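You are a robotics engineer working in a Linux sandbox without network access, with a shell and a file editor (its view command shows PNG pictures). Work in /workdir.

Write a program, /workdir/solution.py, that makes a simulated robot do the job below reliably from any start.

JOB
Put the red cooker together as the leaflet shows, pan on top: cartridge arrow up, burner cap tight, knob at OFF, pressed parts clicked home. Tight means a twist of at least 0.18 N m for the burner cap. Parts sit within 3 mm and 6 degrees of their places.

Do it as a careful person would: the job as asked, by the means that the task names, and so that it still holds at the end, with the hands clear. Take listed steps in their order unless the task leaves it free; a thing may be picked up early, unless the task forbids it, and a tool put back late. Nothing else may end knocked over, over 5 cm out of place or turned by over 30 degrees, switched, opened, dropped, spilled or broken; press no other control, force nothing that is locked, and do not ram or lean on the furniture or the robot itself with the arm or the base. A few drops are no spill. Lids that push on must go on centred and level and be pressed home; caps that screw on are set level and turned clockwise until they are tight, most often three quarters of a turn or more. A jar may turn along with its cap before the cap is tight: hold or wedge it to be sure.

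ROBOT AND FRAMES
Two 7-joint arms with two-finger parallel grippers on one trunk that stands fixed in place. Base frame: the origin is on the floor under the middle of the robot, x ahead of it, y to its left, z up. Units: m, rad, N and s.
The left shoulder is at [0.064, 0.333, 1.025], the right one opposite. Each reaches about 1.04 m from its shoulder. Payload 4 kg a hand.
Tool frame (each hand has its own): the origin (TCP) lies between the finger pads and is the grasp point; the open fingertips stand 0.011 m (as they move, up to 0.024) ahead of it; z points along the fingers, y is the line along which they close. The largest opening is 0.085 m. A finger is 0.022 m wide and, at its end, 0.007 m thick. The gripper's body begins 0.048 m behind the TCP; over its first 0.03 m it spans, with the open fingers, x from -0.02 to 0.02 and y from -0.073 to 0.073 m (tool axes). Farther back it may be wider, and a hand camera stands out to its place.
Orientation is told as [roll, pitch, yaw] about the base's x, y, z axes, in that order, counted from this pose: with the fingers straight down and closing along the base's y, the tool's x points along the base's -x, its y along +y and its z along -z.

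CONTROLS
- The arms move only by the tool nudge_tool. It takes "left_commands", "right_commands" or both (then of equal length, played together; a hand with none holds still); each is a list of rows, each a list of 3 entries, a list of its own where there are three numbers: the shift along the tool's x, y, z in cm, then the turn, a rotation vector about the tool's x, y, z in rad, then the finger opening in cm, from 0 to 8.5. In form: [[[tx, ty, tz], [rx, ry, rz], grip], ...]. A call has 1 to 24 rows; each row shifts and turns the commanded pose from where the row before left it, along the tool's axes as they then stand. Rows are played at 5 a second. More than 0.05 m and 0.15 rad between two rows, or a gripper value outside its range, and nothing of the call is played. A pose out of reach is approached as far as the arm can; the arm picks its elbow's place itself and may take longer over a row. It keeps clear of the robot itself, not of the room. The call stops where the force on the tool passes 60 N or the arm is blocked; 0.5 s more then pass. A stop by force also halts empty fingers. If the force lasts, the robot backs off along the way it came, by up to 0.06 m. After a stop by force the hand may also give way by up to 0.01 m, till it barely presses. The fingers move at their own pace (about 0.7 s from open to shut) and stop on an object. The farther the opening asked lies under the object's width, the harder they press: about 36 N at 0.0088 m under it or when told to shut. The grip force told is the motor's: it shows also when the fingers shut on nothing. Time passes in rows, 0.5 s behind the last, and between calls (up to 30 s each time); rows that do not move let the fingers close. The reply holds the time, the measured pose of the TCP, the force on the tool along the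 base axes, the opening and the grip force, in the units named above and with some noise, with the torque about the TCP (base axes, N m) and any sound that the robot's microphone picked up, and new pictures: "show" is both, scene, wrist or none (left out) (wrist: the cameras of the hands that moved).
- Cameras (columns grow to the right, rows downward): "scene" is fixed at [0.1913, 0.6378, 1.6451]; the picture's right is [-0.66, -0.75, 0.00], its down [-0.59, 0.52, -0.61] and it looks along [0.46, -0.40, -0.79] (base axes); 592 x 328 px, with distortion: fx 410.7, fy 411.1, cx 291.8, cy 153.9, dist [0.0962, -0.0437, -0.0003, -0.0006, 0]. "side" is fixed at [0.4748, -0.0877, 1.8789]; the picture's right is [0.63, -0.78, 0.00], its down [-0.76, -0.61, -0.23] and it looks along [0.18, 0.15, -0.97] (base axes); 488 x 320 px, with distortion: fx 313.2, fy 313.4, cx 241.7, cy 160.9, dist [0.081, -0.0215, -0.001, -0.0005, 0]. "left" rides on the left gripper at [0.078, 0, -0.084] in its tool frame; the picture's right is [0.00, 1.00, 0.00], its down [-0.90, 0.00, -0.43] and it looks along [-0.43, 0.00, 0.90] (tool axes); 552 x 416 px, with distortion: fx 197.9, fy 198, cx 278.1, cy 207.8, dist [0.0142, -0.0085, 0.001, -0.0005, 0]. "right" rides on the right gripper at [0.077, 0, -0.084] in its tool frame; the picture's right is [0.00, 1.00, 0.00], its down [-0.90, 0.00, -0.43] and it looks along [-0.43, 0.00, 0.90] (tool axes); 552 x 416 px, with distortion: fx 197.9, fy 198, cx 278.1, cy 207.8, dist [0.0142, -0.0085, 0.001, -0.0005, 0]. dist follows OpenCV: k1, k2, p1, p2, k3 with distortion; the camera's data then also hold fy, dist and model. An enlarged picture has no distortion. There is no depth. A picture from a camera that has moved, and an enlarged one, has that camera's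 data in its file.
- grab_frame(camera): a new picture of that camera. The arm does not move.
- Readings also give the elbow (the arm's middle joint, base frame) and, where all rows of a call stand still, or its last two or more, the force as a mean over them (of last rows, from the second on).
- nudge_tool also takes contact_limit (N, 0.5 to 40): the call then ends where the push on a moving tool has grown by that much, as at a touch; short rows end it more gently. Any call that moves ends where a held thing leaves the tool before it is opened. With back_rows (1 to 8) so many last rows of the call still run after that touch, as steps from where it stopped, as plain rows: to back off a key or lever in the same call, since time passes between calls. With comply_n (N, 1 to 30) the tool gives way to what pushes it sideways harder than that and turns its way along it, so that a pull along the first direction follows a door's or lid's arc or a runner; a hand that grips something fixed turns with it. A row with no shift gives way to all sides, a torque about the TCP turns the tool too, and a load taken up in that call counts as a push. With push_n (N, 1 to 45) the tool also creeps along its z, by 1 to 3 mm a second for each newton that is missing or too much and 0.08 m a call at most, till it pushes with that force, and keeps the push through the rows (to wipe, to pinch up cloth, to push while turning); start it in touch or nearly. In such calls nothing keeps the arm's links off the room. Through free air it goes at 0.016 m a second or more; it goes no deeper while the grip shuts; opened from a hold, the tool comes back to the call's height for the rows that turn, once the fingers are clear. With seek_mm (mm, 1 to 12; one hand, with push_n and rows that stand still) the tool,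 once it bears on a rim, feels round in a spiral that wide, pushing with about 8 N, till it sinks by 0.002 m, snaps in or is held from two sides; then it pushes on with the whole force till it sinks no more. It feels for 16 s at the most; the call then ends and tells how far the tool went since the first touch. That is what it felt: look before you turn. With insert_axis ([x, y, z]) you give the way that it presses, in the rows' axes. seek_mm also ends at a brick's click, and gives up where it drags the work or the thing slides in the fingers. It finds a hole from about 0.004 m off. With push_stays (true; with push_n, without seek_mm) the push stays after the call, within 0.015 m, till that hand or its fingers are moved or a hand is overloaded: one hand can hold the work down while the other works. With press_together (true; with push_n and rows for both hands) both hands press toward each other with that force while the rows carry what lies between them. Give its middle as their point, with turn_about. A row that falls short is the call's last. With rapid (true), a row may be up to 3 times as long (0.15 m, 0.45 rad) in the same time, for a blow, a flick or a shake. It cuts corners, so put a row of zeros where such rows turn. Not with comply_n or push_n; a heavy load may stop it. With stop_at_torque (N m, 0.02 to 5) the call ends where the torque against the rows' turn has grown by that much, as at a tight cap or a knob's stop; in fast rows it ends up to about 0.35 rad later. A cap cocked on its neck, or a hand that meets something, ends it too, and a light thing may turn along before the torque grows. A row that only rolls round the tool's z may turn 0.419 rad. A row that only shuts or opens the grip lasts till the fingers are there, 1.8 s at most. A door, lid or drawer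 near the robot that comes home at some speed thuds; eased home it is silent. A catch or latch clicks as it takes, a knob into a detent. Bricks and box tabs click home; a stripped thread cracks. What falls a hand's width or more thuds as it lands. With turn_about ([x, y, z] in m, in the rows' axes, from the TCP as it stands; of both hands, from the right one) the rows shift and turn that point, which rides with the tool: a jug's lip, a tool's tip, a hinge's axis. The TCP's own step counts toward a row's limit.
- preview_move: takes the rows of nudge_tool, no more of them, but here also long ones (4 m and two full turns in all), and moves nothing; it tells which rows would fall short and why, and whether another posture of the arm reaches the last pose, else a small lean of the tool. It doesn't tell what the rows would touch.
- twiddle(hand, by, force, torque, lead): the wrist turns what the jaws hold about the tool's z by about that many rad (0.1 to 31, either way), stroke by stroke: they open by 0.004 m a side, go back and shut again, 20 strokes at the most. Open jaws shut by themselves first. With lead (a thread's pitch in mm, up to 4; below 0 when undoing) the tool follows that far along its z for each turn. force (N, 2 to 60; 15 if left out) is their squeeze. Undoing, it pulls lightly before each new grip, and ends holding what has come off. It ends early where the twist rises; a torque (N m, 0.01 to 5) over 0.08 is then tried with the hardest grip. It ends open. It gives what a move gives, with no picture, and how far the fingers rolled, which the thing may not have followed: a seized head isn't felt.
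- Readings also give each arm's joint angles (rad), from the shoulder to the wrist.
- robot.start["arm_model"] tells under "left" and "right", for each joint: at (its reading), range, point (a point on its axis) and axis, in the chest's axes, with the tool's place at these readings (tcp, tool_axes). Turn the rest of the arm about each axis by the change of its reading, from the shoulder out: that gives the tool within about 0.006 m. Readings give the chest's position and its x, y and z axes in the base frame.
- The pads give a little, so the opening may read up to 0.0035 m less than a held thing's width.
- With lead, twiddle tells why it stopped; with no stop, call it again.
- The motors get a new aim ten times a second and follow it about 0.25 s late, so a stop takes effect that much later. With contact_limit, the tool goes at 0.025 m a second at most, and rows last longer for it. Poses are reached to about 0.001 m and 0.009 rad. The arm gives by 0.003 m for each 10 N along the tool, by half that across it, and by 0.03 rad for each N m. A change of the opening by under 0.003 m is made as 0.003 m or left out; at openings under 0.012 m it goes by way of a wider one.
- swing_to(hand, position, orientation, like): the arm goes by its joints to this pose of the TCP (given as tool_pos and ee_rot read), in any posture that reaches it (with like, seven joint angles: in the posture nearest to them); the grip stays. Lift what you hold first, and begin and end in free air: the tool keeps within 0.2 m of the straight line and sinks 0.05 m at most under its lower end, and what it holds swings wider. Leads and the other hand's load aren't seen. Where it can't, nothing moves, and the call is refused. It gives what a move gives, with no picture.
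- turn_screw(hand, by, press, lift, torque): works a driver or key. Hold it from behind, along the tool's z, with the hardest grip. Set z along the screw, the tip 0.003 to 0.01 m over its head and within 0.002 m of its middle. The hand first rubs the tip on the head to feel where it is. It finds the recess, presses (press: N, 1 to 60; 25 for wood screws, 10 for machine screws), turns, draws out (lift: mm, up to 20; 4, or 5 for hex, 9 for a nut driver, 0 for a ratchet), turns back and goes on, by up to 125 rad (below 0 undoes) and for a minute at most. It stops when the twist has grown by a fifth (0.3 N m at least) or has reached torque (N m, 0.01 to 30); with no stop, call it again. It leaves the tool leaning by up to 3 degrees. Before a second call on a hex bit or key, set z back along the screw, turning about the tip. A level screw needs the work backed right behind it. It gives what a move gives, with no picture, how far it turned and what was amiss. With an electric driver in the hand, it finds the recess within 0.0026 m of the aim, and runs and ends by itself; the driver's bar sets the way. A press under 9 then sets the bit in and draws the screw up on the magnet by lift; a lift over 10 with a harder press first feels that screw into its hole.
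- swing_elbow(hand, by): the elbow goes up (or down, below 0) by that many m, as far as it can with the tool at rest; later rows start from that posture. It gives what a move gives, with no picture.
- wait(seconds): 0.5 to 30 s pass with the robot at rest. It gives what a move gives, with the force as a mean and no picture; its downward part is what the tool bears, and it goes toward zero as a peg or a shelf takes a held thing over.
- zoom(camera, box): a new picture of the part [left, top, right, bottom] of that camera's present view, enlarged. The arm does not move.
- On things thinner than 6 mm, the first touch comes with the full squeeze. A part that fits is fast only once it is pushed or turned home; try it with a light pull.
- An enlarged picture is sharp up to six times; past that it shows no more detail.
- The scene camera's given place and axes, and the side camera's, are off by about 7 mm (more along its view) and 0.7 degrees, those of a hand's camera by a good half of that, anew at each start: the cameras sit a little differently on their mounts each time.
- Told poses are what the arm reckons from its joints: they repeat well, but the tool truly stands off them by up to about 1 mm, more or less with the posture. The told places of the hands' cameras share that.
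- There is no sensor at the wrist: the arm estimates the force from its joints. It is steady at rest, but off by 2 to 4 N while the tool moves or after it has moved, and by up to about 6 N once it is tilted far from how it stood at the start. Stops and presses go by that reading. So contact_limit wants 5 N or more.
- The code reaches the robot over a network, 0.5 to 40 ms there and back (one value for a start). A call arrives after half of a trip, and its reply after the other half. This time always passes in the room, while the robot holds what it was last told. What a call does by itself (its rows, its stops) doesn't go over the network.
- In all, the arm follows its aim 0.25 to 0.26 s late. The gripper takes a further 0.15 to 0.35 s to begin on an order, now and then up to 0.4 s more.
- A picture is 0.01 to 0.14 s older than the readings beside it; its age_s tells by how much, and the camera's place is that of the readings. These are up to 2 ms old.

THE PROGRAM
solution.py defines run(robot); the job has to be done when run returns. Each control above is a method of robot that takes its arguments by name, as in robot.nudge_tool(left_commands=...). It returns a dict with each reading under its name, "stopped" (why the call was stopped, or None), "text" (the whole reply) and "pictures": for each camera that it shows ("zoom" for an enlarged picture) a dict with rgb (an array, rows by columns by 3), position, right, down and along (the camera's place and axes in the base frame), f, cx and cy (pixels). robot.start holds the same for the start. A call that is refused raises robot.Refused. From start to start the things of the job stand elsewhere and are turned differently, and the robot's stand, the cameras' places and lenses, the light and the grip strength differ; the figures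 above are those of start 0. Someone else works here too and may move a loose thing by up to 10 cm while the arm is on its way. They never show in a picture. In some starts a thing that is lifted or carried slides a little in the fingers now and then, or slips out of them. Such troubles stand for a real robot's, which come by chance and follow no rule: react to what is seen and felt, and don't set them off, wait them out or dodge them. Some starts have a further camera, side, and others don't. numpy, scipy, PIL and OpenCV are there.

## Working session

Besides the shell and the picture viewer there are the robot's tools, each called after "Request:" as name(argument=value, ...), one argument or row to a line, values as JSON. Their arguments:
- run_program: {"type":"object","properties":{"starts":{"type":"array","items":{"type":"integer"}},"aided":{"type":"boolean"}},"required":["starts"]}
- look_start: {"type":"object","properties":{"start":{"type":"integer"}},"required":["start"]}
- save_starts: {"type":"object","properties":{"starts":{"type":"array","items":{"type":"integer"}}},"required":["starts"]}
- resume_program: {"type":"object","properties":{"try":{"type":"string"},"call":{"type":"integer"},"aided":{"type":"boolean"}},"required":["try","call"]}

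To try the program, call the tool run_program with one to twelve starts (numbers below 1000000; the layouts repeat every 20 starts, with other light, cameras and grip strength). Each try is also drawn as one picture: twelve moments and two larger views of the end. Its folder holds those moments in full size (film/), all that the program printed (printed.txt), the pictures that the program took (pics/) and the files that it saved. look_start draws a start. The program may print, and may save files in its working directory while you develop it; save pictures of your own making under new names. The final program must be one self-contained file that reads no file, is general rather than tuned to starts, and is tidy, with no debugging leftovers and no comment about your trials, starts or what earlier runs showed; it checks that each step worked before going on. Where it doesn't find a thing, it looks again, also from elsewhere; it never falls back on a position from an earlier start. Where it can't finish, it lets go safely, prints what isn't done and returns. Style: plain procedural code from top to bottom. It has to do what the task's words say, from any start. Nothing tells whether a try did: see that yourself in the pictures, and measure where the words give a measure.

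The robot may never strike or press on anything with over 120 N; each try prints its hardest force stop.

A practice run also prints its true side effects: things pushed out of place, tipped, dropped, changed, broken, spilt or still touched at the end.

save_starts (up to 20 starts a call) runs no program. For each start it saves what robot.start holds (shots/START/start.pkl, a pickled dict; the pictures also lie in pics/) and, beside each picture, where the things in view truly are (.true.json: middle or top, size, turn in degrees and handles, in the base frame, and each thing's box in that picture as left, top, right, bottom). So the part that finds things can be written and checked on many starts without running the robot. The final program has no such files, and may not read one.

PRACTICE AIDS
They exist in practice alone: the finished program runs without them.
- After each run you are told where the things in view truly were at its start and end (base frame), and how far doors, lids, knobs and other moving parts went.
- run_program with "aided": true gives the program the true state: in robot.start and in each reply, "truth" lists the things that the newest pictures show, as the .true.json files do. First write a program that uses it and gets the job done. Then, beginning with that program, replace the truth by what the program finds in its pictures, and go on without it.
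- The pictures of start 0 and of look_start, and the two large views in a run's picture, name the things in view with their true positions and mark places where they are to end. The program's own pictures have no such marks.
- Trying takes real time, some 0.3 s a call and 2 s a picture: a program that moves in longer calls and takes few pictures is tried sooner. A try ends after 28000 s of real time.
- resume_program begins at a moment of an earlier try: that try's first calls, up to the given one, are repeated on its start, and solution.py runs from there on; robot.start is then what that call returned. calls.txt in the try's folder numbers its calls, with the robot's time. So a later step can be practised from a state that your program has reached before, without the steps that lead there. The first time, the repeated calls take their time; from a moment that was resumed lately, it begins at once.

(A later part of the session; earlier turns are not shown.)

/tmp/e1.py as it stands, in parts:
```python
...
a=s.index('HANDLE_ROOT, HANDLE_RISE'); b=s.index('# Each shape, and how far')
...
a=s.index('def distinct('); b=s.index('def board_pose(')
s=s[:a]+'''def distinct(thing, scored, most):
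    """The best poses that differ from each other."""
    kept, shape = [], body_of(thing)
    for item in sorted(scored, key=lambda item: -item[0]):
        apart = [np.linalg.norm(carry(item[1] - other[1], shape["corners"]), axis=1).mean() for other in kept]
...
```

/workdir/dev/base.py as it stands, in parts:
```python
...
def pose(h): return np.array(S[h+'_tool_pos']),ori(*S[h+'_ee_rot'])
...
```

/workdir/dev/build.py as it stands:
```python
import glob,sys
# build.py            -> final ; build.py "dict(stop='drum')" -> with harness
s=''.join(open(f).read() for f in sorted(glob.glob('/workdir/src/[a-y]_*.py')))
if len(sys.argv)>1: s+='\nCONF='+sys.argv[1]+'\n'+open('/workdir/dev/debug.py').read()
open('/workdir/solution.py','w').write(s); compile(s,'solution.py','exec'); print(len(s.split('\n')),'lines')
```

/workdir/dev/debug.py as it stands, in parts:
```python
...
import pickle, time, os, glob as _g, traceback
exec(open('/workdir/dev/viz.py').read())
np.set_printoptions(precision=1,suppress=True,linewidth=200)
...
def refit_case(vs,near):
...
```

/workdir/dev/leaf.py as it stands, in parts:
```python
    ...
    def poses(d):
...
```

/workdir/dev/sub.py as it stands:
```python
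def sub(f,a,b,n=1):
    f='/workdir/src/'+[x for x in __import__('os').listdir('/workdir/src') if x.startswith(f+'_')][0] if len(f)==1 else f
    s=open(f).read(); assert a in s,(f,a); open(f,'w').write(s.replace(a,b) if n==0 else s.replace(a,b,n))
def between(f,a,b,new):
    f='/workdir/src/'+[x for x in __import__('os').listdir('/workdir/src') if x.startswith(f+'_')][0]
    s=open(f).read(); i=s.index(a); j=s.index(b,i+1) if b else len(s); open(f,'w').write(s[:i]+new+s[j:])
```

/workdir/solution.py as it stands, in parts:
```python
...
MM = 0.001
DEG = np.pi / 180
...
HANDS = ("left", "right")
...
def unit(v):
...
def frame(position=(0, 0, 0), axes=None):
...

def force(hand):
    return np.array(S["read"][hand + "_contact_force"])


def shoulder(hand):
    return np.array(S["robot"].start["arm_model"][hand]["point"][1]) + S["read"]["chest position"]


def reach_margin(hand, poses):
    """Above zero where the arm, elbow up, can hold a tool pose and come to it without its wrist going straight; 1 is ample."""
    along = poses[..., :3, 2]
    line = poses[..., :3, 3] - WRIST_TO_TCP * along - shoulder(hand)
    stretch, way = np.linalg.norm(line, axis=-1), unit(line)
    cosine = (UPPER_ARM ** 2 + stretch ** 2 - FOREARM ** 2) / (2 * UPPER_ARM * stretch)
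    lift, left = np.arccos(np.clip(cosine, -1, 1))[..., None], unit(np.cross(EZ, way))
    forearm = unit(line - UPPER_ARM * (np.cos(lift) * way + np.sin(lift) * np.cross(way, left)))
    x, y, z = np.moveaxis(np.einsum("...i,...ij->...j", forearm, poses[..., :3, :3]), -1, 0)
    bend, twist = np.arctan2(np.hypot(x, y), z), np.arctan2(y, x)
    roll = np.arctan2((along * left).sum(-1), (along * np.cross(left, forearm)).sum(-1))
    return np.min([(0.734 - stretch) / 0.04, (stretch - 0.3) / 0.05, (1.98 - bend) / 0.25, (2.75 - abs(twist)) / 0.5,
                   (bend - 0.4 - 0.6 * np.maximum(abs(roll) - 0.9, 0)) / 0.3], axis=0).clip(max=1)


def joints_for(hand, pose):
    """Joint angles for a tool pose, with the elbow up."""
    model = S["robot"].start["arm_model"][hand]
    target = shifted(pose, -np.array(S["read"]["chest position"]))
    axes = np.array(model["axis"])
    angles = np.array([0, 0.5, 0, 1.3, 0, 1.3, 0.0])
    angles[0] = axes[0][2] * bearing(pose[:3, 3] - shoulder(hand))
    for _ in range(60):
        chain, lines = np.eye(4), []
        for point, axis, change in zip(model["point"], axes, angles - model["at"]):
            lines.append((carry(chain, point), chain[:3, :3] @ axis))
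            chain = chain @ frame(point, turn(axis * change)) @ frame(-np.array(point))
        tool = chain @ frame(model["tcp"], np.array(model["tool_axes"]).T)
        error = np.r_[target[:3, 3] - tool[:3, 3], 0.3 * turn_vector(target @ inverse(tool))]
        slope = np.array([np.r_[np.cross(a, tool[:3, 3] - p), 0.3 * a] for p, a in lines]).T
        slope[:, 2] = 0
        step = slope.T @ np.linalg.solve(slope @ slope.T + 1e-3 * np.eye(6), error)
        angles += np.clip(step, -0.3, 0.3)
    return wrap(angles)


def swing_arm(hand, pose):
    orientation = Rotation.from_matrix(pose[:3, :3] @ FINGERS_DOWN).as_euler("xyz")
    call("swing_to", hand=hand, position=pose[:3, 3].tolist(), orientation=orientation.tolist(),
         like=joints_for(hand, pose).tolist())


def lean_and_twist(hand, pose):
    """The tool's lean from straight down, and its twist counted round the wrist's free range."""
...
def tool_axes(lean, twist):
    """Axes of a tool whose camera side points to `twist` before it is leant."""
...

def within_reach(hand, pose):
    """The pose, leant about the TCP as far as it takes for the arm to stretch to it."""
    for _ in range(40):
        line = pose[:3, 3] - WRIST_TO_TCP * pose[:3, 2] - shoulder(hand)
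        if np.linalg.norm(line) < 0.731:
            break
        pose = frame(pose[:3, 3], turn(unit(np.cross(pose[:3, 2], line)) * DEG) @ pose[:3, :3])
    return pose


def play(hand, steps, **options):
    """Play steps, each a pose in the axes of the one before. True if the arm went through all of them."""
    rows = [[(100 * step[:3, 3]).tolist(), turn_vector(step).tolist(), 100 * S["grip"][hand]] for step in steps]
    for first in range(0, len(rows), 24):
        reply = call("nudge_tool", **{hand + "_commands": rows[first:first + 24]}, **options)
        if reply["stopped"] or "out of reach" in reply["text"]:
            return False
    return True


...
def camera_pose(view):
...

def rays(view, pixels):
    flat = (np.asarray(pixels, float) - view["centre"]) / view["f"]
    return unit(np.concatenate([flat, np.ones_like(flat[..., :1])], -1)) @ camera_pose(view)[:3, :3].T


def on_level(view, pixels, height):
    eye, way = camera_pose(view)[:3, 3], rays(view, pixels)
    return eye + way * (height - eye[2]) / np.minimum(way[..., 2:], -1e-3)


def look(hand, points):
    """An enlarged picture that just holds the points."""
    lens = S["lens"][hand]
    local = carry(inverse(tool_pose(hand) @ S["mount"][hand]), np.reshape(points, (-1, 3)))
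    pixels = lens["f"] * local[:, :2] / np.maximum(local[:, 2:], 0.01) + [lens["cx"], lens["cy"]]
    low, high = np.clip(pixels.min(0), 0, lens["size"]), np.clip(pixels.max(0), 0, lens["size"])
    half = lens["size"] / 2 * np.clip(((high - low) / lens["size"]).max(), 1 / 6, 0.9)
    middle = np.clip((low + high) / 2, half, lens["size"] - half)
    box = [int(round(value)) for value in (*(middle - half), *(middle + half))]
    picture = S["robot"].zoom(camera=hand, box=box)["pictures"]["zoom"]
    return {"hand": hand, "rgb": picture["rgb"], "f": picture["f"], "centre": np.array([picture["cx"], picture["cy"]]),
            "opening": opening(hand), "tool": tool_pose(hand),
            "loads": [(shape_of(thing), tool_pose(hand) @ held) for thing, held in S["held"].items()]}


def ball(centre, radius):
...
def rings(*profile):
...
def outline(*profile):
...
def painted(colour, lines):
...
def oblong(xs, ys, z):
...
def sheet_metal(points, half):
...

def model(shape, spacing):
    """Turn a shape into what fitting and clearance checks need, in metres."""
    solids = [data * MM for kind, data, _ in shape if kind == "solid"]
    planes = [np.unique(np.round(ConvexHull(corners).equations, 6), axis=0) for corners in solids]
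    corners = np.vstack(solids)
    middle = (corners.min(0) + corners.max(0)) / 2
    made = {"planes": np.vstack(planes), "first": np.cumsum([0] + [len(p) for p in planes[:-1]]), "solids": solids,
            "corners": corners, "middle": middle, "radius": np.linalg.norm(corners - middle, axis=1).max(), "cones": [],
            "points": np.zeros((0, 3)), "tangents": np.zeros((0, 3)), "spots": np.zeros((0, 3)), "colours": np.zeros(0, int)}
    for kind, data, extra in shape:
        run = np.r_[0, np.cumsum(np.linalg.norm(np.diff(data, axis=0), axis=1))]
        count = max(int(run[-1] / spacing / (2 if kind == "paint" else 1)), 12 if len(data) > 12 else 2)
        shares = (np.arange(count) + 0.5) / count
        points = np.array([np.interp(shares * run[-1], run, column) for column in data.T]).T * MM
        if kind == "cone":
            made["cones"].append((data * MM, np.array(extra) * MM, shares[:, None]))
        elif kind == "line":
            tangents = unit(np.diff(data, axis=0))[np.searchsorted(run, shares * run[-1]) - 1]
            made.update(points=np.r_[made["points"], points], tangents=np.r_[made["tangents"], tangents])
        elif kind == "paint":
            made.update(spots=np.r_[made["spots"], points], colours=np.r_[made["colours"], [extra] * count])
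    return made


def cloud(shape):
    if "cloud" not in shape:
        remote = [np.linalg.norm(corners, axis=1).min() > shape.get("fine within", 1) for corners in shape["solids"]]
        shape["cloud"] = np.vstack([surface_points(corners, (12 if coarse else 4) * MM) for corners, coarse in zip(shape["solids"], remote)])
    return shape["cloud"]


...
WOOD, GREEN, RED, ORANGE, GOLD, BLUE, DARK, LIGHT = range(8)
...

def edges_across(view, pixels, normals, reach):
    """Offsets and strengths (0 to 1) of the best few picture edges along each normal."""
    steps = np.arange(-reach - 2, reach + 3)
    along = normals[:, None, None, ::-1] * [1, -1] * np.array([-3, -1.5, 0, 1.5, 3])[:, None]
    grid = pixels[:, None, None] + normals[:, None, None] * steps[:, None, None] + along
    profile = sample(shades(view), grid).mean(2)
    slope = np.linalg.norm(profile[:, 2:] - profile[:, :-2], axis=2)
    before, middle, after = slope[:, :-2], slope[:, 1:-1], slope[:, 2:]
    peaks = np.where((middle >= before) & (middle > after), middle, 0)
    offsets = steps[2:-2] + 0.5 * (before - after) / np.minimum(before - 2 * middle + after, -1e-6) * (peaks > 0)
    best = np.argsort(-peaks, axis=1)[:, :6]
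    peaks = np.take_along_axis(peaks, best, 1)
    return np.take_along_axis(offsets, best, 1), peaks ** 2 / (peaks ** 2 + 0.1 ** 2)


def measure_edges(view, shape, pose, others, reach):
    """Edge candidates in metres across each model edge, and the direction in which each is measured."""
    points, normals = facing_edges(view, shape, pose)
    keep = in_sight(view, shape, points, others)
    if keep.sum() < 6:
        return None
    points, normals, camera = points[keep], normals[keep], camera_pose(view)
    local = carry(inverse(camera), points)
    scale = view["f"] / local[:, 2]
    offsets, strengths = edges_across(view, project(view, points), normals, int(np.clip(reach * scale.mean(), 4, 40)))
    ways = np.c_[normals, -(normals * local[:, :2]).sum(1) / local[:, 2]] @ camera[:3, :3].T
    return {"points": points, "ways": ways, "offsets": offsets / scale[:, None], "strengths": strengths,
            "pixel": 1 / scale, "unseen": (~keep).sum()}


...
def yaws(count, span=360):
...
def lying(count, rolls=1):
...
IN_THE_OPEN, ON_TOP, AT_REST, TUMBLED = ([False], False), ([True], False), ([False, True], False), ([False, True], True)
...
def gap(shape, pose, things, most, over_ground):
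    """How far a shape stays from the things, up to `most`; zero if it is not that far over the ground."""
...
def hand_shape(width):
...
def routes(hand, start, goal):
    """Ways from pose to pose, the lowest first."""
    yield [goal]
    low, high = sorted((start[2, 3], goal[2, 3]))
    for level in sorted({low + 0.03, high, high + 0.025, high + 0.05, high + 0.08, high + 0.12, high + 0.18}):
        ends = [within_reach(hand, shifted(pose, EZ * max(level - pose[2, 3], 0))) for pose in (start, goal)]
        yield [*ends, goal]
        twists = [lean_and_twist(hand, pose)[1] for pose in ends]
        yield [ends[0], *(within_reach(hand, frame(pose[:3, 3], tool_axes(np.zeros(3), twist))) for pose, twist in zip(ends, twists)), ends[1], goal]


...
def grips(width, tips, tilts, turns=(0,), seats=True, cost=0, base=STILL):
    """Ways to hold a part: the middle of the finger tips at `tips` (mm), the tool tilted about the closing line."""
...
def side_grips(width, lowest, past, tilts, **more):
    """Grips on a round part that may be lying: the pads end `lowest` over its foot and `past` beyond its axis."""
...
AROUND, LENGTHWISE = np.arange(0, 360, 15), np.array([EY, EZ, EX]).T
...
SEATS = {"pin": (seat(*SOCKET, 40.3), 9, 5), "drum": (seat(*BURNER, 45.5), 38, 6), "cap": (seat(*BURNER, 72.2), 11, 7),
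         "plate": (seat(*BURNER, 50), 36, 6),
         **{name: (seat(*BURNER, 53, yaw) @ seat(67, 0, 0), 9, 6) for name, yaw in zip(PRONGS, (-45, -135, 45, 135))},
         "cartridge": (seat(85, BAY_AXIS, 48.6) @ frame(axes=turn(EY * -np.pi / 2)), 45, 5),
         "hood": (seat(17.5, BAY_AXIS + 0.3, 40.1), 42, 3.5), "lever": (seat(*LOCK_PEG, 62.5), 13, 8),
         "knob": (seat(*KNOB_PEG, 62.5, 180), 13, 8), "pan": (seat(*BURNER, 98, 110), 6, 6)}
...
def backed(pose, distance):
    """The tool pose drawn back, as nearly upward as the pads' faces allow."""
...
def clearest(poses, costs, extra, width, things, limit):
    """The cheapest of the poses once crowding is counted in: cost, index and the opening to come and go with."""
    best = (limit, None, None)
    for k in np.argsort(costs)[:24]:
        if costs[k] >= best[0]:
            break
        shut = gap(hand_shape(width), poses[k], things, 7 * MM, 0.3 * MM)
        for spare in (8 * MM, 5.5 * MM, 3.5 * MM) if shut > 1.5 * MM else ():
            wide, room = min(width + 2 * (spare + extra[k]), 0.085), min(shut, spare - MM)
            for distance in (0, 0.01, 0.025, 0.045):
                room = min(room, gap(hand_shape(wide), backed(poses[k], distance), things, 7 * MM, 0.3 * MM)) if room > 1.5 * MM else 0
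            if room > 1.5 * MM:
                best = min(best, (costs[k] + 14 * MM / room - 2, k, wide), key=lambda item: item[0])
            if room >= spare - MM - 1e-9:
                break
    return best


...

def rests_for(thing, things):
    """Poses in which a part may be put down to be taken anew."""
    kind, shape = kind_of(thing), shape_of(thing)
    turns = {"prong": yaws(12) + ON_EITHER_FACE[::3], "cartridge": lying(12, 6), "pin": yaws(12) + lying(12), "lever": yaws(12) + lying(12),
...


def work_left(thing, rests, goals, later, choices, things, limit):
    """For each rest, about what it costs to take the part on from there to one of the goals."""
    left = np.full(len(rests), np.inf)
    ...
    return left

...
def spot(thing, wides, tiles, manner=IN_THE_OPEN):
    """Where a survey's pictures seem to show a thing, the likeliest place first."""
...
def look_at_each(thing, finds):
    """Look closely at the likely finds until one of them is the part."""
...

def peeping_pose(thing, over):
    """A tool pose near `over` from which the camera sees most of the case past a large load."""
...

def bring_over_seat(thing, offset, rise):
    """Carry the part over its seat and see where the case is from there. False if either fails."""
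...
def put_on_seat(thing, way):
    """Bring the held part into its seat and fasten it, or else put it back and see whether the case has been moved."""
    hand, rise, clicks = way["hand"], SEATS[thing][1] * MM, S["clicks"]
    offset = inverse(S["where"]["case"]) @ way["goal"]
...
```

```bash
cd /workdir; grep -n "on_level\|force(" dev/*.py | cut -c1-60 | head -5; python3 - <<'E'
import sys,re; sys.path.insert(0,'dev')
from sub import *
between('b','def force(hand)','def shoulder','')
between('c','def rays(view','def look(hand','')
open('dev/viz.py','a').write('''
def rays(view, pixels):
    flat = (np.asarray(pixels, float) - view["centre"]) / view["f"]
    return unit(np.concatenate([flat, np.ones_like(flat[..., :1])], -1)) @ camera_pose(view)[:3, :3].T
def on_level(view, pixels, height):
    eye, way = camera_pose(view)[:3, 3], rays(view, pixels)
    return eye + way * (height - eye[2]) / np.minimum(way[..., 2:], -1e-3)
''')
def ren(f,a,b,old,new):
    fn='/workdir/src/'+[x for x in __import__('os').listdir('/workdir/src') if x.startswith(f+'_')][0]
    s=open(fn).read(); i=s.index(a); j=s.index(b,i+1); open(fn,'w').write(s[:i]+re.sub(r'(?<![\w"])%s(?![\w"(])'%old,new,s[i:j])+s[j:])
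ren('b','def reach_margin','def joints_for','line','span'); ren('b','def reach_margin','def joints_for','lift','raised')
ren('b','def joints_for','def swing_arm','model','arm'); ren('b','def within_reach','def play','line','span')
ren('d','def model(','def cloud','run','lengths'); ren('f','def edges_across','def measure_edges','grid','probes')
ren('j','def rests_for','def work_left','spot','place'); ren('l','def peeping_pose','def bring_over','block','cover')
ren('l','def peeping_pose','def bring_over','blocks','covers')
sub('l','''    hand, rise, clicks = way["hand"], SEATS[thing][1] * MM, S["clicks"]''','''    rise, clicks = SEATS[thing][1] * MM, S["clicks"]''')
sub('b','''S = {}
''','''# All that is known so far: the last readings, the cameras' mounts, and where each thing lies, is held or is seated.
S = {}
''')
E
grep -n "rays(" src/*.py | head; python3 dev/build.py; diff <(cat /tmp/src_031/[a-y]_*.py) solution.py | grep '^>' | cut -c1-140 | head -40; awk 'length>130' solution.py | cut -c1-160
```

```text
1917 lines
> # All that is known so far: the last readings, the cameras' mounts, and where each thing lies, is held or is seated.
>     span = poses[..., :3, 3] - WRIST_TO_TCP * along - shoulder(hand)
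>     stretch, way = np.linalg.norm(span, axis=-1), unit(span)
>     raised, left = np.arccos(np.clip(cosine, -1, 1))[..., None], unit(np.cross(EZ, way))
>     forearm = unit(span - UPPER_ARM * (np.cos(raised) * way + np.sin(raised) * np.cross(way, left)))
>     arm = S["robot"].start["arm_model"][hand]
>     axes = np.array(arm["axis"])
>         for point, axis, change in zip(arm["point"], axes, angles - arm["at"]):
>         tool = chain @ frame(arm["tcp"], np.array(arm["tool_axes"]).T)
>         span = pose[:3, 3] - WRIST_TO_TCP * pose[:3, 2] - shoulder(hand)
>         if np.linalg.norm(span) < 0.731:
>         pose = frame(pose[:3, 3], turn(unit(np.cross(pose[:3, 2], span)) * DEG) @ pose[:3, :3])
>         lengths = np.r_[0, np.cumsum(np.linalg.norm(np.diff(data, axis=0), axis=1))]
>         count = max(int(lengths[-1] / spacing / (2 if kind == "paint" else 1)), 12 if len(data) > 12 else 2)
>         points = np.array([np.interp(shares * lengths[-1], lengths, column) for column in data.T]).T * MM
>             tangents = unit(np.diff(data, axis=0))[np.searchsorted(lengths, shares * lengths[-1]) - 1]
>          + painted(LIGHT, line((-32, 0, 45), (22, 0, 45)) + line((-10, -2, 28), (24, -2, 28)) + line((-10, 2, 28), (24, 2, 28))))
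> # Polished parts mirror their surroundings, and show their own colour only where they face up.
> MODELS["drum"]["painted down to"], MODELS["prong"]["painted down to"] = 7 * MM, 1.7 * MM
>     probes = pixels[:, None, None] + normals[:, None, None] * steps[:, None, None] + along
>     profile = sample(shades(view), probes).mean(2)
>     rests = [shifted(resting(shape, axes), place) for place in free_spots(thing, things) for axes in turns]
>         covers = [(shape_of(thing), tool @ S["held"][thing]), (hand_shape(opening(hand)), tool), *others_than()]
>         covered = np.any([hidden(points, camera[:3, 3] + 0.01 * camera[:3, 2], *cover) for cover in covers], axis=0)
>     rise, clicks = SEATS[thing][1] * MM, S["clicks"]
>         hemmed_in = misfit(thing)[0] > 0.02 and (misses > 2 or lies_under_something(thing))
        shape["cloud"] = np.vstack([surface_points(corners, (12 if coarse else 4) * MM) for corners, coarse in zip(shape["solids"], remote)])
                       ((half + 2, tip - 43), (half + 14, tip - 38), (half + 31, tip - 43), (half + 33, tip - 52), knuckle, (50, -85), (30, -75))])
         + painted(WOOD, oblong((-155, 155), (-450, 450), 0)) + painted(GREEN, oblong((-180, 180), (-475, 475), -BOARD_THICKNESS)))
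CAP = (turned((26.7, 0), (27.8, 1), (27.8, 14.5), (3, 16.5)) + outline((27.7, 1), (27.7, 14)) + rings((27.7, 1), (27.7, 12.5), (27.3, 14.8))
PRONG = (sheet_metal([(-16, 15), (30, 15), (32.5, 45), (-16, 45)], 2) + sheet_metal([(-16, 26), (-16, 45), (-33, 45), (-33, 39)], 2)
          "cartridge": (ORANGE, 6, lying(30, 6) + yaws(4)), "pan": ([DARK, LIGHT], 7, UPRIGHT + leaning(18, UPRIGHT) + leaning(36, UPRIGHT, 20)),
    seeing = [other for other in views if np.linalg.norm(other["tool"] - view["tool"]) > 0.05 and in_sight(other, shape, middle, others)[0]]
        yield [ends[0], *(within_reach(hand, frame(pose[:3, 3], tool_axes(np.zeros(3), twist))) for pose, twist in zip(ends, twists)), ends[1], goal]
        poses = np.array([looking_pose(hand, middle, 0.175 + 0.75 * radius, slant, azimuth, azimuth + k * np.pi / 4) for k in range(8)])
            for grip in grips(width, (aside, 0, -3.5), (-26, -13, 0, 13, 26), base=base, seats=False, cost=askew / 3 + abs(aside))]
         + [grip for lowest, cost in ((9, 0), (-8, 2), (20, 2)) for grip in side_grips(12, lowest, 5, (70, 90, 110), seats=False, cost=cost)],
         "prong": grips(4, (10, 0, 25), range(-30, 31, 10)) + grips(65.3, (0, 0, -5.5), range(-18, 19, 6), base=PRONG_EDGES, cost=1)
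         + side_grips(32, 1.5, 10, (10, 30), seats=False, turns=AROUND) + side_grips(32, 1.5, 14, (45, 60, 90, 135), seats=False, turns=AROUND),
                room = min(room, gap(hand_shape(wide), backed(poses[k], distance), things, 7 * MM, 0.3 * MM)) if room > 1.5 * MM else 0
    """The easiest way to take a part to one of the goals by one of the (hand, grip) choices; `later` is what each goal leaves to do."""
            cost, j, release = clearest(goals @ grip["pose"], place_costs + pick_cost, np.zeros(len(goals)), grip["width"], things, best["cost"])
                best = {"cost": cost, "hand": hand, "grip": grip, "pick": picks[i], "wide": wide, "goal": goals[j], "release": release,
    turns = {"prong": yaws(12) + ON_EITHER_FACE[::3], "cartridge": lying(12, 6), "pin": yaws(12) + lying(12), "lever": yaws(12) + lying(12),
    return np.array([pose for pose in rests if footprints.query(carry(pose, points)[:, :2], distance_upper_bound=0.012)[0].min() > 0.012])
    for hand, yaw, tilt, aside in itertools.product(HANDS, AROUND * DEG, np.arange(-2, 3) * 13 * DEG, np.arange(-2, 3) * 3.5 * MM):
        start = min(gap(hand_shape(wide), backed(first, distance), things, 6 * MM, 0.3 * MM) for distance in (0, 0.01, 0.025, 0.045))
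            views = look_at_each(thing, (find for manner in (IN_THE_OPEN, ON_TOP, TUMBLED) for find in spot(thing, *pictures, manner)))
    return refit_case(views + [look(hand, ball(middle, radius)) for radius in ([0.18] if large else [0.13, 0.05])], S["where"]["case"])
```

```bash
cd /workdir; cp solution.py /tmp/before.py; python3 - <<'E'
import sys,re; sys.path.insert(0,'dev')
from sub import *
def br(f,a,b,ind): sub(f,a+' '+b,a+'\n'+' '*ind+b)
br('d','(12 if coarse else 4) * MM)','for corners, coarse in zip(shape["solids"], remote)])',36)
br('d','(half + 33, tip - 52),','knuckle, (50, -85)',24)
br('e','oblong((-155, 155), (-450, 450), 0))','+ painted(GREEN',9)
br('e','outline((27.7, 1), (27.7, 14))','+ rings((27.7, 1)',7)
br('e','(32.5, 45), (-16, 45)], 2)','+ sheet_metal([(-16, 26)',9)
br('h','lying(30, 6) + yaws(4)),','"pan": ([DARK',10)
br('h','seeing = [other for other in views','if np.linalg.norm(other["tool"]',14)
sub('i','''        twists = [lean_and_twist(hand, pose)[1] for pose in ends]
        yield [ends[0], *(within_reach(hand, frame(pose[:3, 3], tool_axes(np.zeros(3), twist))) for pose, twist in zip(ends, twists)), ends[1], goal]''',
'''        plumb = [frame(pose[:3, 3], tool_axes(np.zeros(3), lean_and_twist(hand, pose)[1])) for pose in ends]
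        yield [ends[0], *(within_reach(hand, pose) for pose in plumb), ends[1], goal]''')
br('i','slant, azimuth, azimuth + k * np.pi / 4)','for k in range(8)])',26)
br('j','(-26, -13, 0, 13, 26), base=base, seats=False,','cost=askew / 3',30)
br('j','((9, 0), (-8, 2), (20, 2))','for grip in side_grips(12',12)
br('j','"prong": grips(4, (10, 0, 25), range(-30, 31, 10))','+ grips(65.3',9)
br('j','(10, 30), seats=False, turns=AROUND)','+ side_grips(32, 1.5, 14',9)
sub('j','''                room = min(room, gap(hand_shape(wide), backed(poses[k], distance), things, 7 * MM, 0.3 * MM)) if room > 1.5 * MM else 0
''','''                if room > 1.5 * MM:
                    room = min(room, gap(hand_shape(wide), backed(poses[k], distance), things, 7 * MM, 0.3 * MM))
''')
sub('j','''    """The easiest way to take a part to one of the goals by one of the (hand, grip) choices; `later` is what each goal leaves to do."""''',
'''    """The easiest way to take a part to a goal by one of the (hand, grip) choices; `later` is what each goal leaves to do."""''')
br('j','np.zeros(len(goals)),','grip["width"], things, best["cost"])',40)
br('j','"wide": wide, "goal": goals[j],','"release": release,',24)
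sub('j','''"release": release,
                        "start": starts[i * len(starts) // len(picks)]}''','''"release": release}''')
sub('j','''"goal": goals[j],
                        "release": release}''','''"goal": goals[j],
                        "release": release}''')
sub('j','''"pin": yaws(12) + lying(12), "lever": yaws(12) + lying(12),
             "drum": yaws(12) + lying(12), "knob": yaws(12) + lying(8, 2)}.get(kind, yaws(12))''','''"knob": yaws(12) + lying(8, 2),
             **dict.fromkeys(("pin", "drum", "lever"), yaws(12) + lying(12))}.get(kind, yaws(12))''')
br('j','return np.array([pose for pose in rests','if footprints.query',21)
sub('j','''    for hand, yaw, tilt, aside in itertools.product(HANDS, AROUND * DEG, np.arange(-2, 3) * 13 * DEG, np.arange(-2, 3) * 3.5 * MM):''',
'''    steps = np.arange(-2, 3)
    for hand, yaw, tilt, aside in itertools.product(HANDS, AROUND * DEG, steps * 13 * DEG, steps * 3.5 * MM):''')
br('j','things, 6 * MM, 0.3 * MM)','for distance in (0, 0.01, 0.025, 0.045))',20)
sub('k','''            views = look_at_each(thing, (find for manner in (IN_THE_OPEN, ON_TOP, TUMBLED) for find in spot(thing, *pictures, manner)))''',
'''            finds = (find for manner in (IN_THE_OPEN, ON_TOP, TUMBLED) for find in spot(thing, *pictures, manner))
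            views = look_at_each(thing, finds)''')
sub('l','''    return refit_case(views + [look(hand, ball(middle, radius)) for radius in ([0.18] if large else [0.13, 0.05])], S["where"]["case"])''',
'''    views += [look(hand, ball(middle, radius)) for radius in ([0.18] if large else [0.13, 0.05])]
    return refit_case(views, S["where"]["case"])''')
E
grep -n "\"start\"\]\|'start'\]" src/*.py dev/debug.py dev/world.py | head -3; python3 dev/build.py; awk 'length>130' solution.py | wc -l; timeout 500 python3 dev/world.py 9 3 2>&1 | cut -c1-250
```

```text
1936 lines
0
9 pin:lE90c12(19s)>l90c8(3s)>l45 drum:l0 cap:l0 plate:l0 p1:l10 p2:l0 p3:l0 p4:l8 cartridge:l90c4 hood:r12c7>r12 lever:r55c11(4s)>l0 knob:l12 pan:r3c7(3s)>l3
3 pin:l70c8(4s)>r15 drum:l0 cap:l0 plate:l0 p1:l10 p2:l0 p3:l10 p4:l13 cartridge:r75c5 hood:r12c7>r12 lever:l90c16(6s)>l45c8(5s)>l0 knob:l12 pan:r15
```

```bash
cd /workdir; rm -rf /tmp/src_032; cp -r src /tmp/src_032; grep -c "CONF\|DBG" solution.py
```

```text
0
```

Request:
run_program(
  starts=[316,317,318,319,309,300,306,312],
)

```text
start 316: the program ran to its end; ended at 644 s after 286 calls; force stops 0; side effects: none; picture: runs/032_start316/film.png
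truly, at the start (base frame, m): red cooker case middle [0.688, 0.164, 0.794], turned -92.0 degrees; burner drum middle [0.527, 0.616, 0.762], turned -34.0 degrees; square drip plate middle [0.785, 0.605, 0.759], turned 154.0 degrees; pan prong middle [0.825, 0.371, 0.777], turned -92.0 degrees; pan prong middle [0.78, 0.373, 0.777], turned -92.0 degrees; pan prong middle [0.735, 0.374, 0.777], turned -92.0 degrees; pan prong middle [0.69, 0.375, 0.777], turned -92.0 degrees; short orange cartridge middle [0.595, -0.09, 0.786], turned 178.0 degrees; cartridge hood middle [0.74, -0.068, 0.783], turned -85.0 degrees; little custard pan middle [0.769, -0.327, 0.779], turned 9.0 degrees; spark pin middle [0.526, 0.172, 0.758], turned 15.0 degrees; burner cap middle [0.61, 0.531, 0.76], turned 101.0 degrees; pointer knob middle [0.555, 0.362, 0.766], turned -142.0 degrees; lever grip middle [0.489, 0.338, 0.749], turned -98.0 degrees; cooker board middle [0.688, 0.169, 0.763], turned -92.0 degrees
truly, at the end (base frame, m): red cooker case middle [0.688, 0.164, 0.794], turned -92.0 degrees; burner drum middle [0.689, 0.219, 0.811], turned 179.0 degrees; square drip plate middle [0.691, 0.221, 0.809], turned 178.0 degrees; pan prong middle [0.825, 0.371, 0.777], turned -92.0 degrees; pan prong middle [0.78, 0.373, 0.777], turned -92.0 degrees; pan prong middle [0.637, 0.17, 0.841], turned -137.0 degrees; pan prong middle [0.737, 0.172, 0.83], turned -46.0 degrees; short orange cartridge middle [0.595, -0.09, 0.786], turned 178.0 degrees; cartridge hood middle [0.74, -0.068, 0.783], turned -85.0 degrees; little custard pan middle [0.769, -0.327, 0.779], turned 9.0 degrees; spark pin middle [0.653, 0.22, 0.812], turned -125.0 degrees; burner cap middle [0.69, 0.219,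 0.832], turned 83.0 degrees; pointer knob middle [0.555, 0.362, 0.766], turned -142.0 degrees; lever grip middle [0.489, 0.338, 0.749], turned -98.0 degrees
Not done: prong 2, prong 3, prong 4, cartridge, hood, lever, knob, pan

start 317: the program ran to its end; ended at 1358 s after 742 calls; force stops 0; side effects: none; picture: runs/032_start317/film.png
truly, at the start (base frame, m): red cooker case middle [0.696, 0.038, 0.794], turned -90.0 degrees; burner drum middle [0.579, 0.496, 0.765], turned 119.0 degrees; square drip plate middle [0.77, 0.444, 0.759], turned 21.0 degrees; pan prong middle [0.826, 0.249, 0.777], turned -90.0 degrees; pan prong middle [0.781, 0.249, 0.777], turned -90.0 degrees; pan prong middle [0.736, 0.249, 0.777], turned -90.0 degrees; pan prong middle [0.691, 0.249, 0.777], turned -90.0 degrees; short orange cartridge middle [0.611, -0.22, 0.786], turned 180.0 degrees; cartridge hood middle [0.742, -0.219, 0.783], turned 83.0 degrees; little custard pan middle [0.701, -0.395, 0.801], turned 16.0 degrees; spark pin middle [0.623, 0.283, 0.758], turned -146.0 degrees; burner cap middle [0.57, 0.36, 0.76], turned -105.0 degrees; pointer knob middle [0.518, 0.235, 0.76], turned 153.0 degrees; lever grip middle [0.656, 0.294, 0.761], turned -171.0 degrees
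truly, at the end (base frame, m): red cooker case middle [0.695, 0.038, 0.794], turned -90.0 degrees; burner drum middle [0.695, 0.093, 0.811], turned 104.0 degrees; square drip plate middle [0.695, 0.091, 0.809], turned 0.0 degrees; pan prong middle [0.647, 0.139, 0.83], turned 135.0 degrees; pan prong middle [0.742, 0.138, 0.83], turned 45.0 degrees; pan prong middle [0.648, 0.044, 0.83], turned -135.0 degrees; pan prong middle [0.742, 0.044, 0.83], turned -44.0 degrees; short orange cartridge middle [0.712, -0.057, 0.8], turned 90.0 degrees; cartridge hood middle [0.712, -0.057, 0.823], turned -90.0 degrees; little custard pan middle [0.677, 0.142, 0.899], turned 110.0 degrees; spark pin middle [0.659, 0.093, 0.812], turned -123.0 degrees; burner cap middle [0.695, 0.093, 0.832], turned -87.0 degrees; pointer knob middle [0.618, -0.079, 0.828], turned -92.0 degrees; lever grip middle [0.616, -0.027, 0.826], turned 102.0 degrees
The cooker is put together.

start 318: the program ran to its end; ended at 1052 s after 571 calls; force stops 0; side effects: none; picture: runs/032_start318/film.png
truly, at the start (base frame, m): red cooker case middle [0.672, 0.046, 0.794], turned -91.0 degrees; burner drum middle [0.599, 0.465, 0.765], turned -10.0 degrees; square drip plate middle [0.778, 0.498, 0.759], turned -7.0 degrees; pan prong middle [0.806, 0.254, 0.777], turned -91.0 degrees; pan prong middle [0.761, 0.255, 0.777], turned -91.0 degrees; pan prong middle [0.716, 0.256, 0.777], turned -91.0 degrees; pan prong middle [0.671, 0.257, 0.777], turned -91.0 degrees; short orange cartridge middle [0.581, -0.21, 0.786], turned 179.0 degrees; cartridge hood middle [0.742, -0.196, 0.783], turned 89.0 degrees; little custard pan middle [0.796, -0.401, 0.801], turned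 -1.0 degrees; spark pin middle [0.561, 0.251, 0.758], turned 158.0 degrees; burner cap middle [0.508, 0.373, 0.759], turned -80.0 degrees; pointer knob middle [0.602, 0.293, 0.766], turned 62.0 degrees; lever grip middle [0.487, 0.204, 0.749], turned -167.0 degrees; cooker board middle [0.672, 0.051, 0.763], turned -91.0 degrees
truly, at the end (base frame, m): red cooker case middle [0.67, 0.046, 0.794], turned -90.0 degrees; burner drum middle [0.67, 0.101, 0.811], turned 43.0 degrees; square drip plate middle [0.67, 0.102, 0.809], turned -90.0 degrees; pan prong middle [0.623, 0.149, 0.83], turned 135.0 degrees; pan prong middle [0.717, 0.149, 0.83], turned 44.0 degrees; pan prong middle [0.623, 0.055, 0.83], turned -135.0 degrees; pan prong middle [0.717, 0.054, 0.83], turned -46.0 degrees; short orange cartridge middle [0.687, -0.049, 0.8], turned 90.0 degrees; cartridge hood middle [0.687, -0.048, 0.823], turned -90.0 degrees; little custard pan middle [0.653, 0.153, 0.899], turned 109.0 degrees; spark pin middle [0.634, 0.102, 0.812], turned -146.0 degrees; burner cap middle [0.67, 0.101, 0.832], turned 21.0 degrees; pointer knob middle [0.592, -0.07, 0.828], turned -90.0 degrees; lever grip middle [0.59, -0.018, 0.826], turned 126.0 degrees
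The cooker is put together.

start 319: the program ran to its end; ended at 1791 s after 942 calls; force stops 0; side effects: none; picture: runs/032_start319/film.png
truly, at the start (base frame, m): red cooker case middle [0.685, 0.125, 0.794], turned -90.0 degrees; burner drum middle [0.542, 0.598, 0.763], turned -38.0 degrees; square drip plate middle [0.747, 0.522, 0.759], turned 72.0 degrees; pan prong middle [0.815, 0.336, 0.777], turned -90.0 degrees; pan prong middle [0.77, 0.336, 0.777], turned -90.0 degrees; pan prong middle [0.725, 0.336, 0.777], turned -90.0 degrees; pan prong middle [0.68, 0.336, 0.777], turned -90.0 degrees; short orange cartridge middle [0.599, -0.133, 0.786], turned 180.0 degrees; cartridge hood middle [0.76, -0.115, 0.783], turned 90.0 degrees; little custard pan middle [0.757, -0.339, 0.795], turned 117.0 degrees; spark pin middle [0.502, 0.051, 0.746], turned -155.0 degrees; burner cap middle [0.569, 0.499, 0.76], turned -125.0 degrees; pointer knob middle [0.502, 0.377, 0.759], turned 55.0 degrees; lever grip middle [0.637, 0.318, 0.761], turned 125.0 degrees
truly, at the end (base frame, m): red cooker case middle [0.685, 0.125, 0.794], turned -90.0 degrees; burner drum middle [0.685, 0.179, 0.811], turned -177.0 degrees; square drip plate middle [0.686, 0.18, 0.809], turned 90.0 degrees; pan prong middle [0.638, 0.227, 0.83], turned 135.0 degrees; pan prong middle [0.733, 0.228, 0.83], turned 45.0 degrees; pan prong middle [0.639, 0.132, 0.83], turned -135.0 degrees; pan prong middle [0.734, 0.132, 0.83], turned -45.0 degrees; short orange cartridge middle [0.704, 0.03, 0.8], turned 90.0 degrees; cartridge hood middle [0.703, 0.03, 0.823], turned -90.0 degrees; little custard pan middle [0.667, 0.229, 0.899], turned 110.0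 degrees; spark pin middle [0.649, 0.18, 0.812], turned -56.0 degrees; burner cap middle [0.685, 0.18, 0.832], turned -159.0 degrees; pointer knob middle [0.608, 0.008, 0.828], turned -90.0 degrees; lever grip middle [0.606, 0.06, 0.826], turned 114.0 degrees
The cooker is put together.

start 309: the program ran to its end; ended at 1414 s after 740 calls; force stops 0; side effects: none; picture: runs/032_start309/film.png
truly, at the start (base frame, m): red cooker case middle [0.677, 0.125, 0.794], turned -89.0 degrees; burner drum middle [0.554, 0.6, 0.761], turned 3.0 degrees; square drip plate middle [0.733, 0.491, 0.759], turned -89.0 degrees; pan prong middle [0.804, 0.338, 0.777], turned -89.0 degrees; pan prong middle [0.759, 0.337, 0.777], turned -89.0 degrees; pan prong middle [0.714, 0.336, 0.777], turned -89.0 degrees; pan prong middle [0.669, 0.336, 0.777], turned -89.0 degrees; short orange cartridge middle [0.595, -0.134, 0.786], turned -179.0 degrees; cartridge hood middle [0.755, -0.114, 0.783], turned 91.0 degrees; little custard pan middle [0.766, -0.315, 0.801], turned -158.0 degrees; spark pin middle [0.69, 0.337, 0.758], turned 151.0 degrees; burner cap middle [0.511, 0.458, 0.76], turned -105.0 degrees; pointer knob middle [0.581, 0.392, 0.766], turned 47.0 degrees; lever grip middle [0.558, 0.338, 0.761], turned 71.0 degrees
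truly, at the end (base frame, m): red cooker case middle [0.677, 0.125, 0.794], turned -89.0 degrees; burner drum middle [0.677, 0.18, 0.811], turned 74.0 degrees; square drip plate middle [0.676, 0.179, 0.809], turned -179.0 degrees; pan prong middle [0.628, 0.225, 0.83], turned 136.0 degrees; pan prong middle [0.722, 0.227, 0.83], turned 46.0 degrees; pan prong middle [0.63, 0.131, 0.83], turned -134.0 degrees; pan prong middle [0.724, 0.133, 0.83], turned -44.0 degrees; short orange cartridge middle [0.694, 0.03, 0.8], turned 91.0 degrees; cartridge hood middle [0.697, 0.03, 0.823], turned -89.0 degrees; little custard pan middle [0.657, 0.229, 0.899], turned 111.0 degrees; spark pin middle [0.64, 0.179, 0.812], turned -78.0 degrees; burner cap middle [0.677, 0.18, 0.832], turned -48.0 degrees; pointer knob middle [0.602, 0.007, 0.828], turned -90.0 degrees; lever grip middle [0.599, 0.059, 0.826], turned -171.0 degrees
The cooker is put together.

start 300: the program ran to its end; ended at 753 s after 340 calls; force stops 0; side effects: none; picture: runs/032_start300/film.png
truly, at the start (base frame, m): red cooker case middle [0.69, 0.113, 0.794], turned -91.0 degrees; burner drum middle [0.609, 0.588, 0.762], turned -18.0 degrees; square drip plate middle [0.792, 0.514, 0.759], turned 5.0 degrees; pan prong middle [0.823, 0.322, 0.777], turned -91.0 degrees; pan prong middle [0.778, 0.323, 0.777], turned -91.0 degrees; pan prong middle [0.733, 0.323, 0.777], turned -91.0 degrees; pan prong middle [0.688, 0.324, 0.777], turned -91.0 degrees; short orange cartridge middle [0.601, -0.143, 0.786], turned 179.0 degrees; cartridge hood middle [0.779, -0.125, 0.783], turned -97.0 degrees; little custard pan middle [0.716, -0.272, 0.801], turned 179.0 degrees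; spark pin middle [0.533, 0.073, 0.758], turned -138.0 degrees; burner cap middle [0.585, 0.455, 0.76], turned -91.0 degrees; pointer knob middle [0.569, 0.38, 0.766], turned -41.0 degrees; lever grip middle [0.493, 0.235, 0.749], turned -134.0 degrees
truly, at the end (base frame, m): red cooker case middle [0.691, 0.113, 0.794], turned -91.0 degrees; burner drum middle [0.691, 0.168, 0.811], turned -153.0 degrees; square drip plate middle [0.692, 0.167, 0.809], turned -1.0 degrees; pan prong middle [0.823, 0.322, 0.777], turned -91.0 degrees; pan prong middle [0.778, 0.323, 0.777], turned -91.0 degrees; pan prong middle [0.735, 0.315, 0.786], turned -92.0 degrees; pan prong middle [0.74, 0.119, 0.83], turned -46.0 degrees; short orange cartridge middle [0.601, -0.143, 0.786], turned 179.0 degrees; cartridge hood middle [0.779, -0.125, 0.783], turned -97.0 degrees; little custard pan middle [0.716, -0.272, 0.801], turned 179.0 degrees; spark pin middle [0.655, 0.169, 0.812], turned 179.0 degrees; burner cap middle [0.691, 0.168, 0.832], turned -46.0 degrees; pointer knob middle [0.569, 0.38, 0.766], turned -41.0 degrees; lever grip middle [0.493, 0.235, 0.749], turned -134.0 degrees
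Not done: prong 2, prong 3, prong 4, cartridge, hood, lever, knob, pan

start 306: the program ran to its end; ended at 1232 s after 673 calls; force stops 0; side effects: none; picture: runs/032_start306/film.png
truly, at the start (base frame, m): red cooker case middle [0.691, 0.08, 0.794], turned -91.0 degrees; burner drum middle [0.521, 0.566, 0.759], turned 30.0 degrees; square drip plate middle [0.771, 0.514, 0.759], turned -158.0 degrees; pan prong middle [0.823, 0.29, 0.777], turned -91.0 degrees; pan prong middle [0.778, 0.29, 0.777], turned -91.0 degrees; pan prong middle [0.733, 0.291, 0.777], turned -91.0 degrees; pan prong middle [0.688, 0.291, 0.777], turned -91.0 degrees; short orange cartridge middle [0.603, -0.177, 0.786], turned 179.0 degrees; cartridge hood middle [0.764, -0.161, 0.783], turned 89.0 degrees; little custard pan middle [0.756, -0.374, 0.801], turned -73.0 degrees; spark pin middle [0.846, 0.268, 0.758], turned 144.0 degrees; burner cap middle [0.584, 0.421, 0.76], turned -91.0 degrees; pointer knob middle [0.512, 0.235, 0.76], turned -148.0 degrees; lever grip middle [0.516, 0.081, 0.749], turned -91.0 degrees; cooker board middle [0.691, 0.085, 0.763], turned -91.0 degrees
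truly, at the end (base frame, m): red cooker case middle [0.691, 0.08, 0.794], turned -90.0 degrees; burner drum middle [0.692, 0.135, 0.811], turned -106.0 degrees; square drip plate middle [0.691, 0.135, 0.809], turned 180.0 degrees; pan prong middle [0.645, 0.182, 0.83], turned 134.0 degrees; pan prong middle [0.739, 0.182, 0.83], turned 44.0 degrees; pan prong middle [0.643, 0.088, 0.83], turned -135.0 degrees; pan prong middle [0.739, 0.087, 0.83], turned -46.0 degrees; short orange cartridge middle [0.709, -0.015, 0.8], turned 90.0 degrees; cartridge hood middle [0.709, -0.014, 0.823], turned -90.0 degrees; little custard pan middle [0.675, 0.185, 0.899], turned 110.0 degrees; spark pin middle [0.655, 0.135, 0.812], turned -146.0 degrees; burner cap middle [0.691, 0.135, 0.832], turned -90.0 degrees; pointer knob middle [0.613, -0.036, 0.828], turned -90.0 degrees; lever grip middle [0.611, 0.016, 0.826], turned 125.0 degrees
The cooker is put together.

start 312: the program ran to its end; ended at 722 s after 349 calls; force stops 0; side effects: none; picture: runs/032_start312/film.png
truly, at the start (base frame, m): red cooker case middle [0.695, 0.085, 0.794], turned -90.0 degrees; burner drum middle [0.541, 0.539, 0.765], turned -87.0 degrees; square drip plate middle [0.741, 0.495, 0.759], turned -8.0 degrees; pan prong middle [0.826, 0.295, 0.777], turned -90.0 degrees; pan prong middle [0.781, 0.295, 0.777], turned -90.0 degrees; pan prong middle [0.736, 0.296, 0.777], turned -90.0 degrees; pan prong middle [0.691, 0.296, 0.777], turned -90.0 degrees; short orange cartridge middle [0.608, -0.172, 0.786], turned 180.0 degrees; cartridge hood middle [0.768, -0.156, 0.783], turned 90.0 degrees; little custard pan middle [0.652, -0.365, 0.801], turned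 -147.0 degrees; spark pin middle [0.504, 0.098, 0.746], turned -20.0 degrees; burner cap middle [0.558, 0.457, 0.76], turned -34.0 degrees; pointer knob middle [0.495, 0.325, 0.756], turned -87.0 degrees; lever grip middle [0.851, 0.303, 0.761], turned 161.0 degrees; cooker board middle [0.695, 0.09, 0.763], turned -90.0 degrees
truly, at the end (base frame, m): red cooker case middle [0.694, 0.085, 0.794], turned -90.0 degrees; burner drum middle [0.694, 0.14, 0.811], turned 6.0 degrees; square drip plate middle [0.694, 0.14, 0.809], turned -89.0 degrees; pan prong middle [0.827, 0.295, 0.777], turned -90.0 degrees; pan prong middle [0.782, 0.295, 0.777], turned -90.0 degrees; pan prong middle [0.736, 0.345, 0.777], turned -90.0 degrees; pan prong middle [0.743, 0.093, 0.83], turned -44.0 degrees; short orange cartridge middle [0.608, -0.172, 0.786], turned 180.0 degrees; cartridge hood middle [0.768, -0.156, 0.783], turned 90.0 degrees; little custard pan middle [0.652, -0.365, 0.801], turned -147.0 degrees; spark pin middle [0.657, 0.14, 0.812], turned -155.0 degrees; burner cap middle [0.694, 0.14, 0.832], turned -31.0 degrees; pointer knob middle [0.495, 0.325, 0.756], turned -87.0 degrees; lever grip middle [0.851, 0.303, 0.761], turned 161.0 degrees
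Not done: prong 2, prong 3, prong 4, cartridge, hood, lever, knob, pan
```

```bash
cd /workdir; head -3 runs/032_start316/calls.txt | cut -c1-300; awk 'NR>=228' runs/032_start316/calls.txt | cut -c1-110 | head -62; ls runs/032_start316/pics | tail -4; ls runs/032_start316/pics | wc -l
```

```text
1 10.0 s swing_to
2 16.6 s swing_to
3 16.6 s zoom
228 488.0 s nudge_tool
229 489.7 s nudge_tool
230 491.5 s nudge_tool
231 491.5 s zoom
232 491.6 s zoom
233 495.8 s nudge_tool
234 495.8 s zoom
235 495.8 s zoom
236 498.1 s nudge_tool
237 501.0 s nudge_tool
238 501.1 s zoom
239 505.2 s nudge_tool
240 505.2 s zoom
241 512.0 s nudge_tool
242 513.6 s nudge_tool
243 513.6 s zoom
244 515.2 s nudge_tool
245 516.1 s nudge_tool
246 517.0 s nudge_tool
247 518.5 s nudge_tool
248 519.7 s nudge_tool
249 521.8 s nudge_tool
250 521.8 s zoom
251 526.6 s nudge_tool
252 526.6 s zoom
253 527.0 s zoom
254 527.0 s zoom
255 528.6 s nudge_tool
256 529.5 s nudge_tool
257 530.4 s nudge_tool
258 532.0 s nudge_tool
259 549.1 s nudge_tool
260 550.4 s nudge_tool
261 551.5 s nudge_tool
262 552.8 s nudge_tool
263 554.3 s nudge_tool
264 556.3 s nudge_tool
265 556.3 s zoom
266 556.3 s zoom
267 561.0 s nudge_tool
268 561.0 s zoom
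269 561.1 s zoom
270 577.6 s nudge_tool
271 577.6 s zoom
272 583.4 s nudge_tool
273 583.4 s zoom
274 588.3 s nudge_tool
275 588.3 s zoom
276 592.8 s nudge_tool
277 592.8 s zoom
278 605.4 s nudge_tool
279 605.4 s zoom
280 610.1 s nudge_tool
281 610.1 s zoom
282 622.5 s nudge_tool
283 622.5 s zoom
284 626.0 s nudge_tool
285 626.1 s zoom
286 644.1 s nudge_tool
321_zoom.json
321_zoom.png
323_zoom.json
323_zoom.png
216
```

```bash
cd /workdir; ls runs/032_start316/pics/*zoom.png | tail -22 | xargs -n1 basename | paste -sd' '; python3 - <<'E'
import cv2,numpy as np,glob
fs=sorted(glob.glob('runs/032_start316/pics/*zoom.png'))[-20:-8]
ims=[cv2.putText(cv2.resize(cv2.imread(f),None,fx=0.6,fy=0.6,interpolation=cv2.INTER_AREA),f[-12:-9],(3,14),0,0.5,(0,255,255)) for f in fs]
cv2.imwrite('v/a.jpg',np.vstack([np.hstack(ims[i:i+4]) for i in range(0,12,4)]))
E
```

```text
266_zoom.png 268_zoom.png 269_zoom.png 272_zoom.png 274_zoom.png 277_zoom.png 285_zoom.png 287_zoom.png 288_zoom.png 289_zoom.png 301_zoom.png 302_zoom.png 304_zoom.png 305_zoom.png 307_zoom.png 310_zoom.png 312_zoom.png 314_zoom.png 316_zoom.png 318_zoom.png 321_zoom.png 323_zoom.png
```

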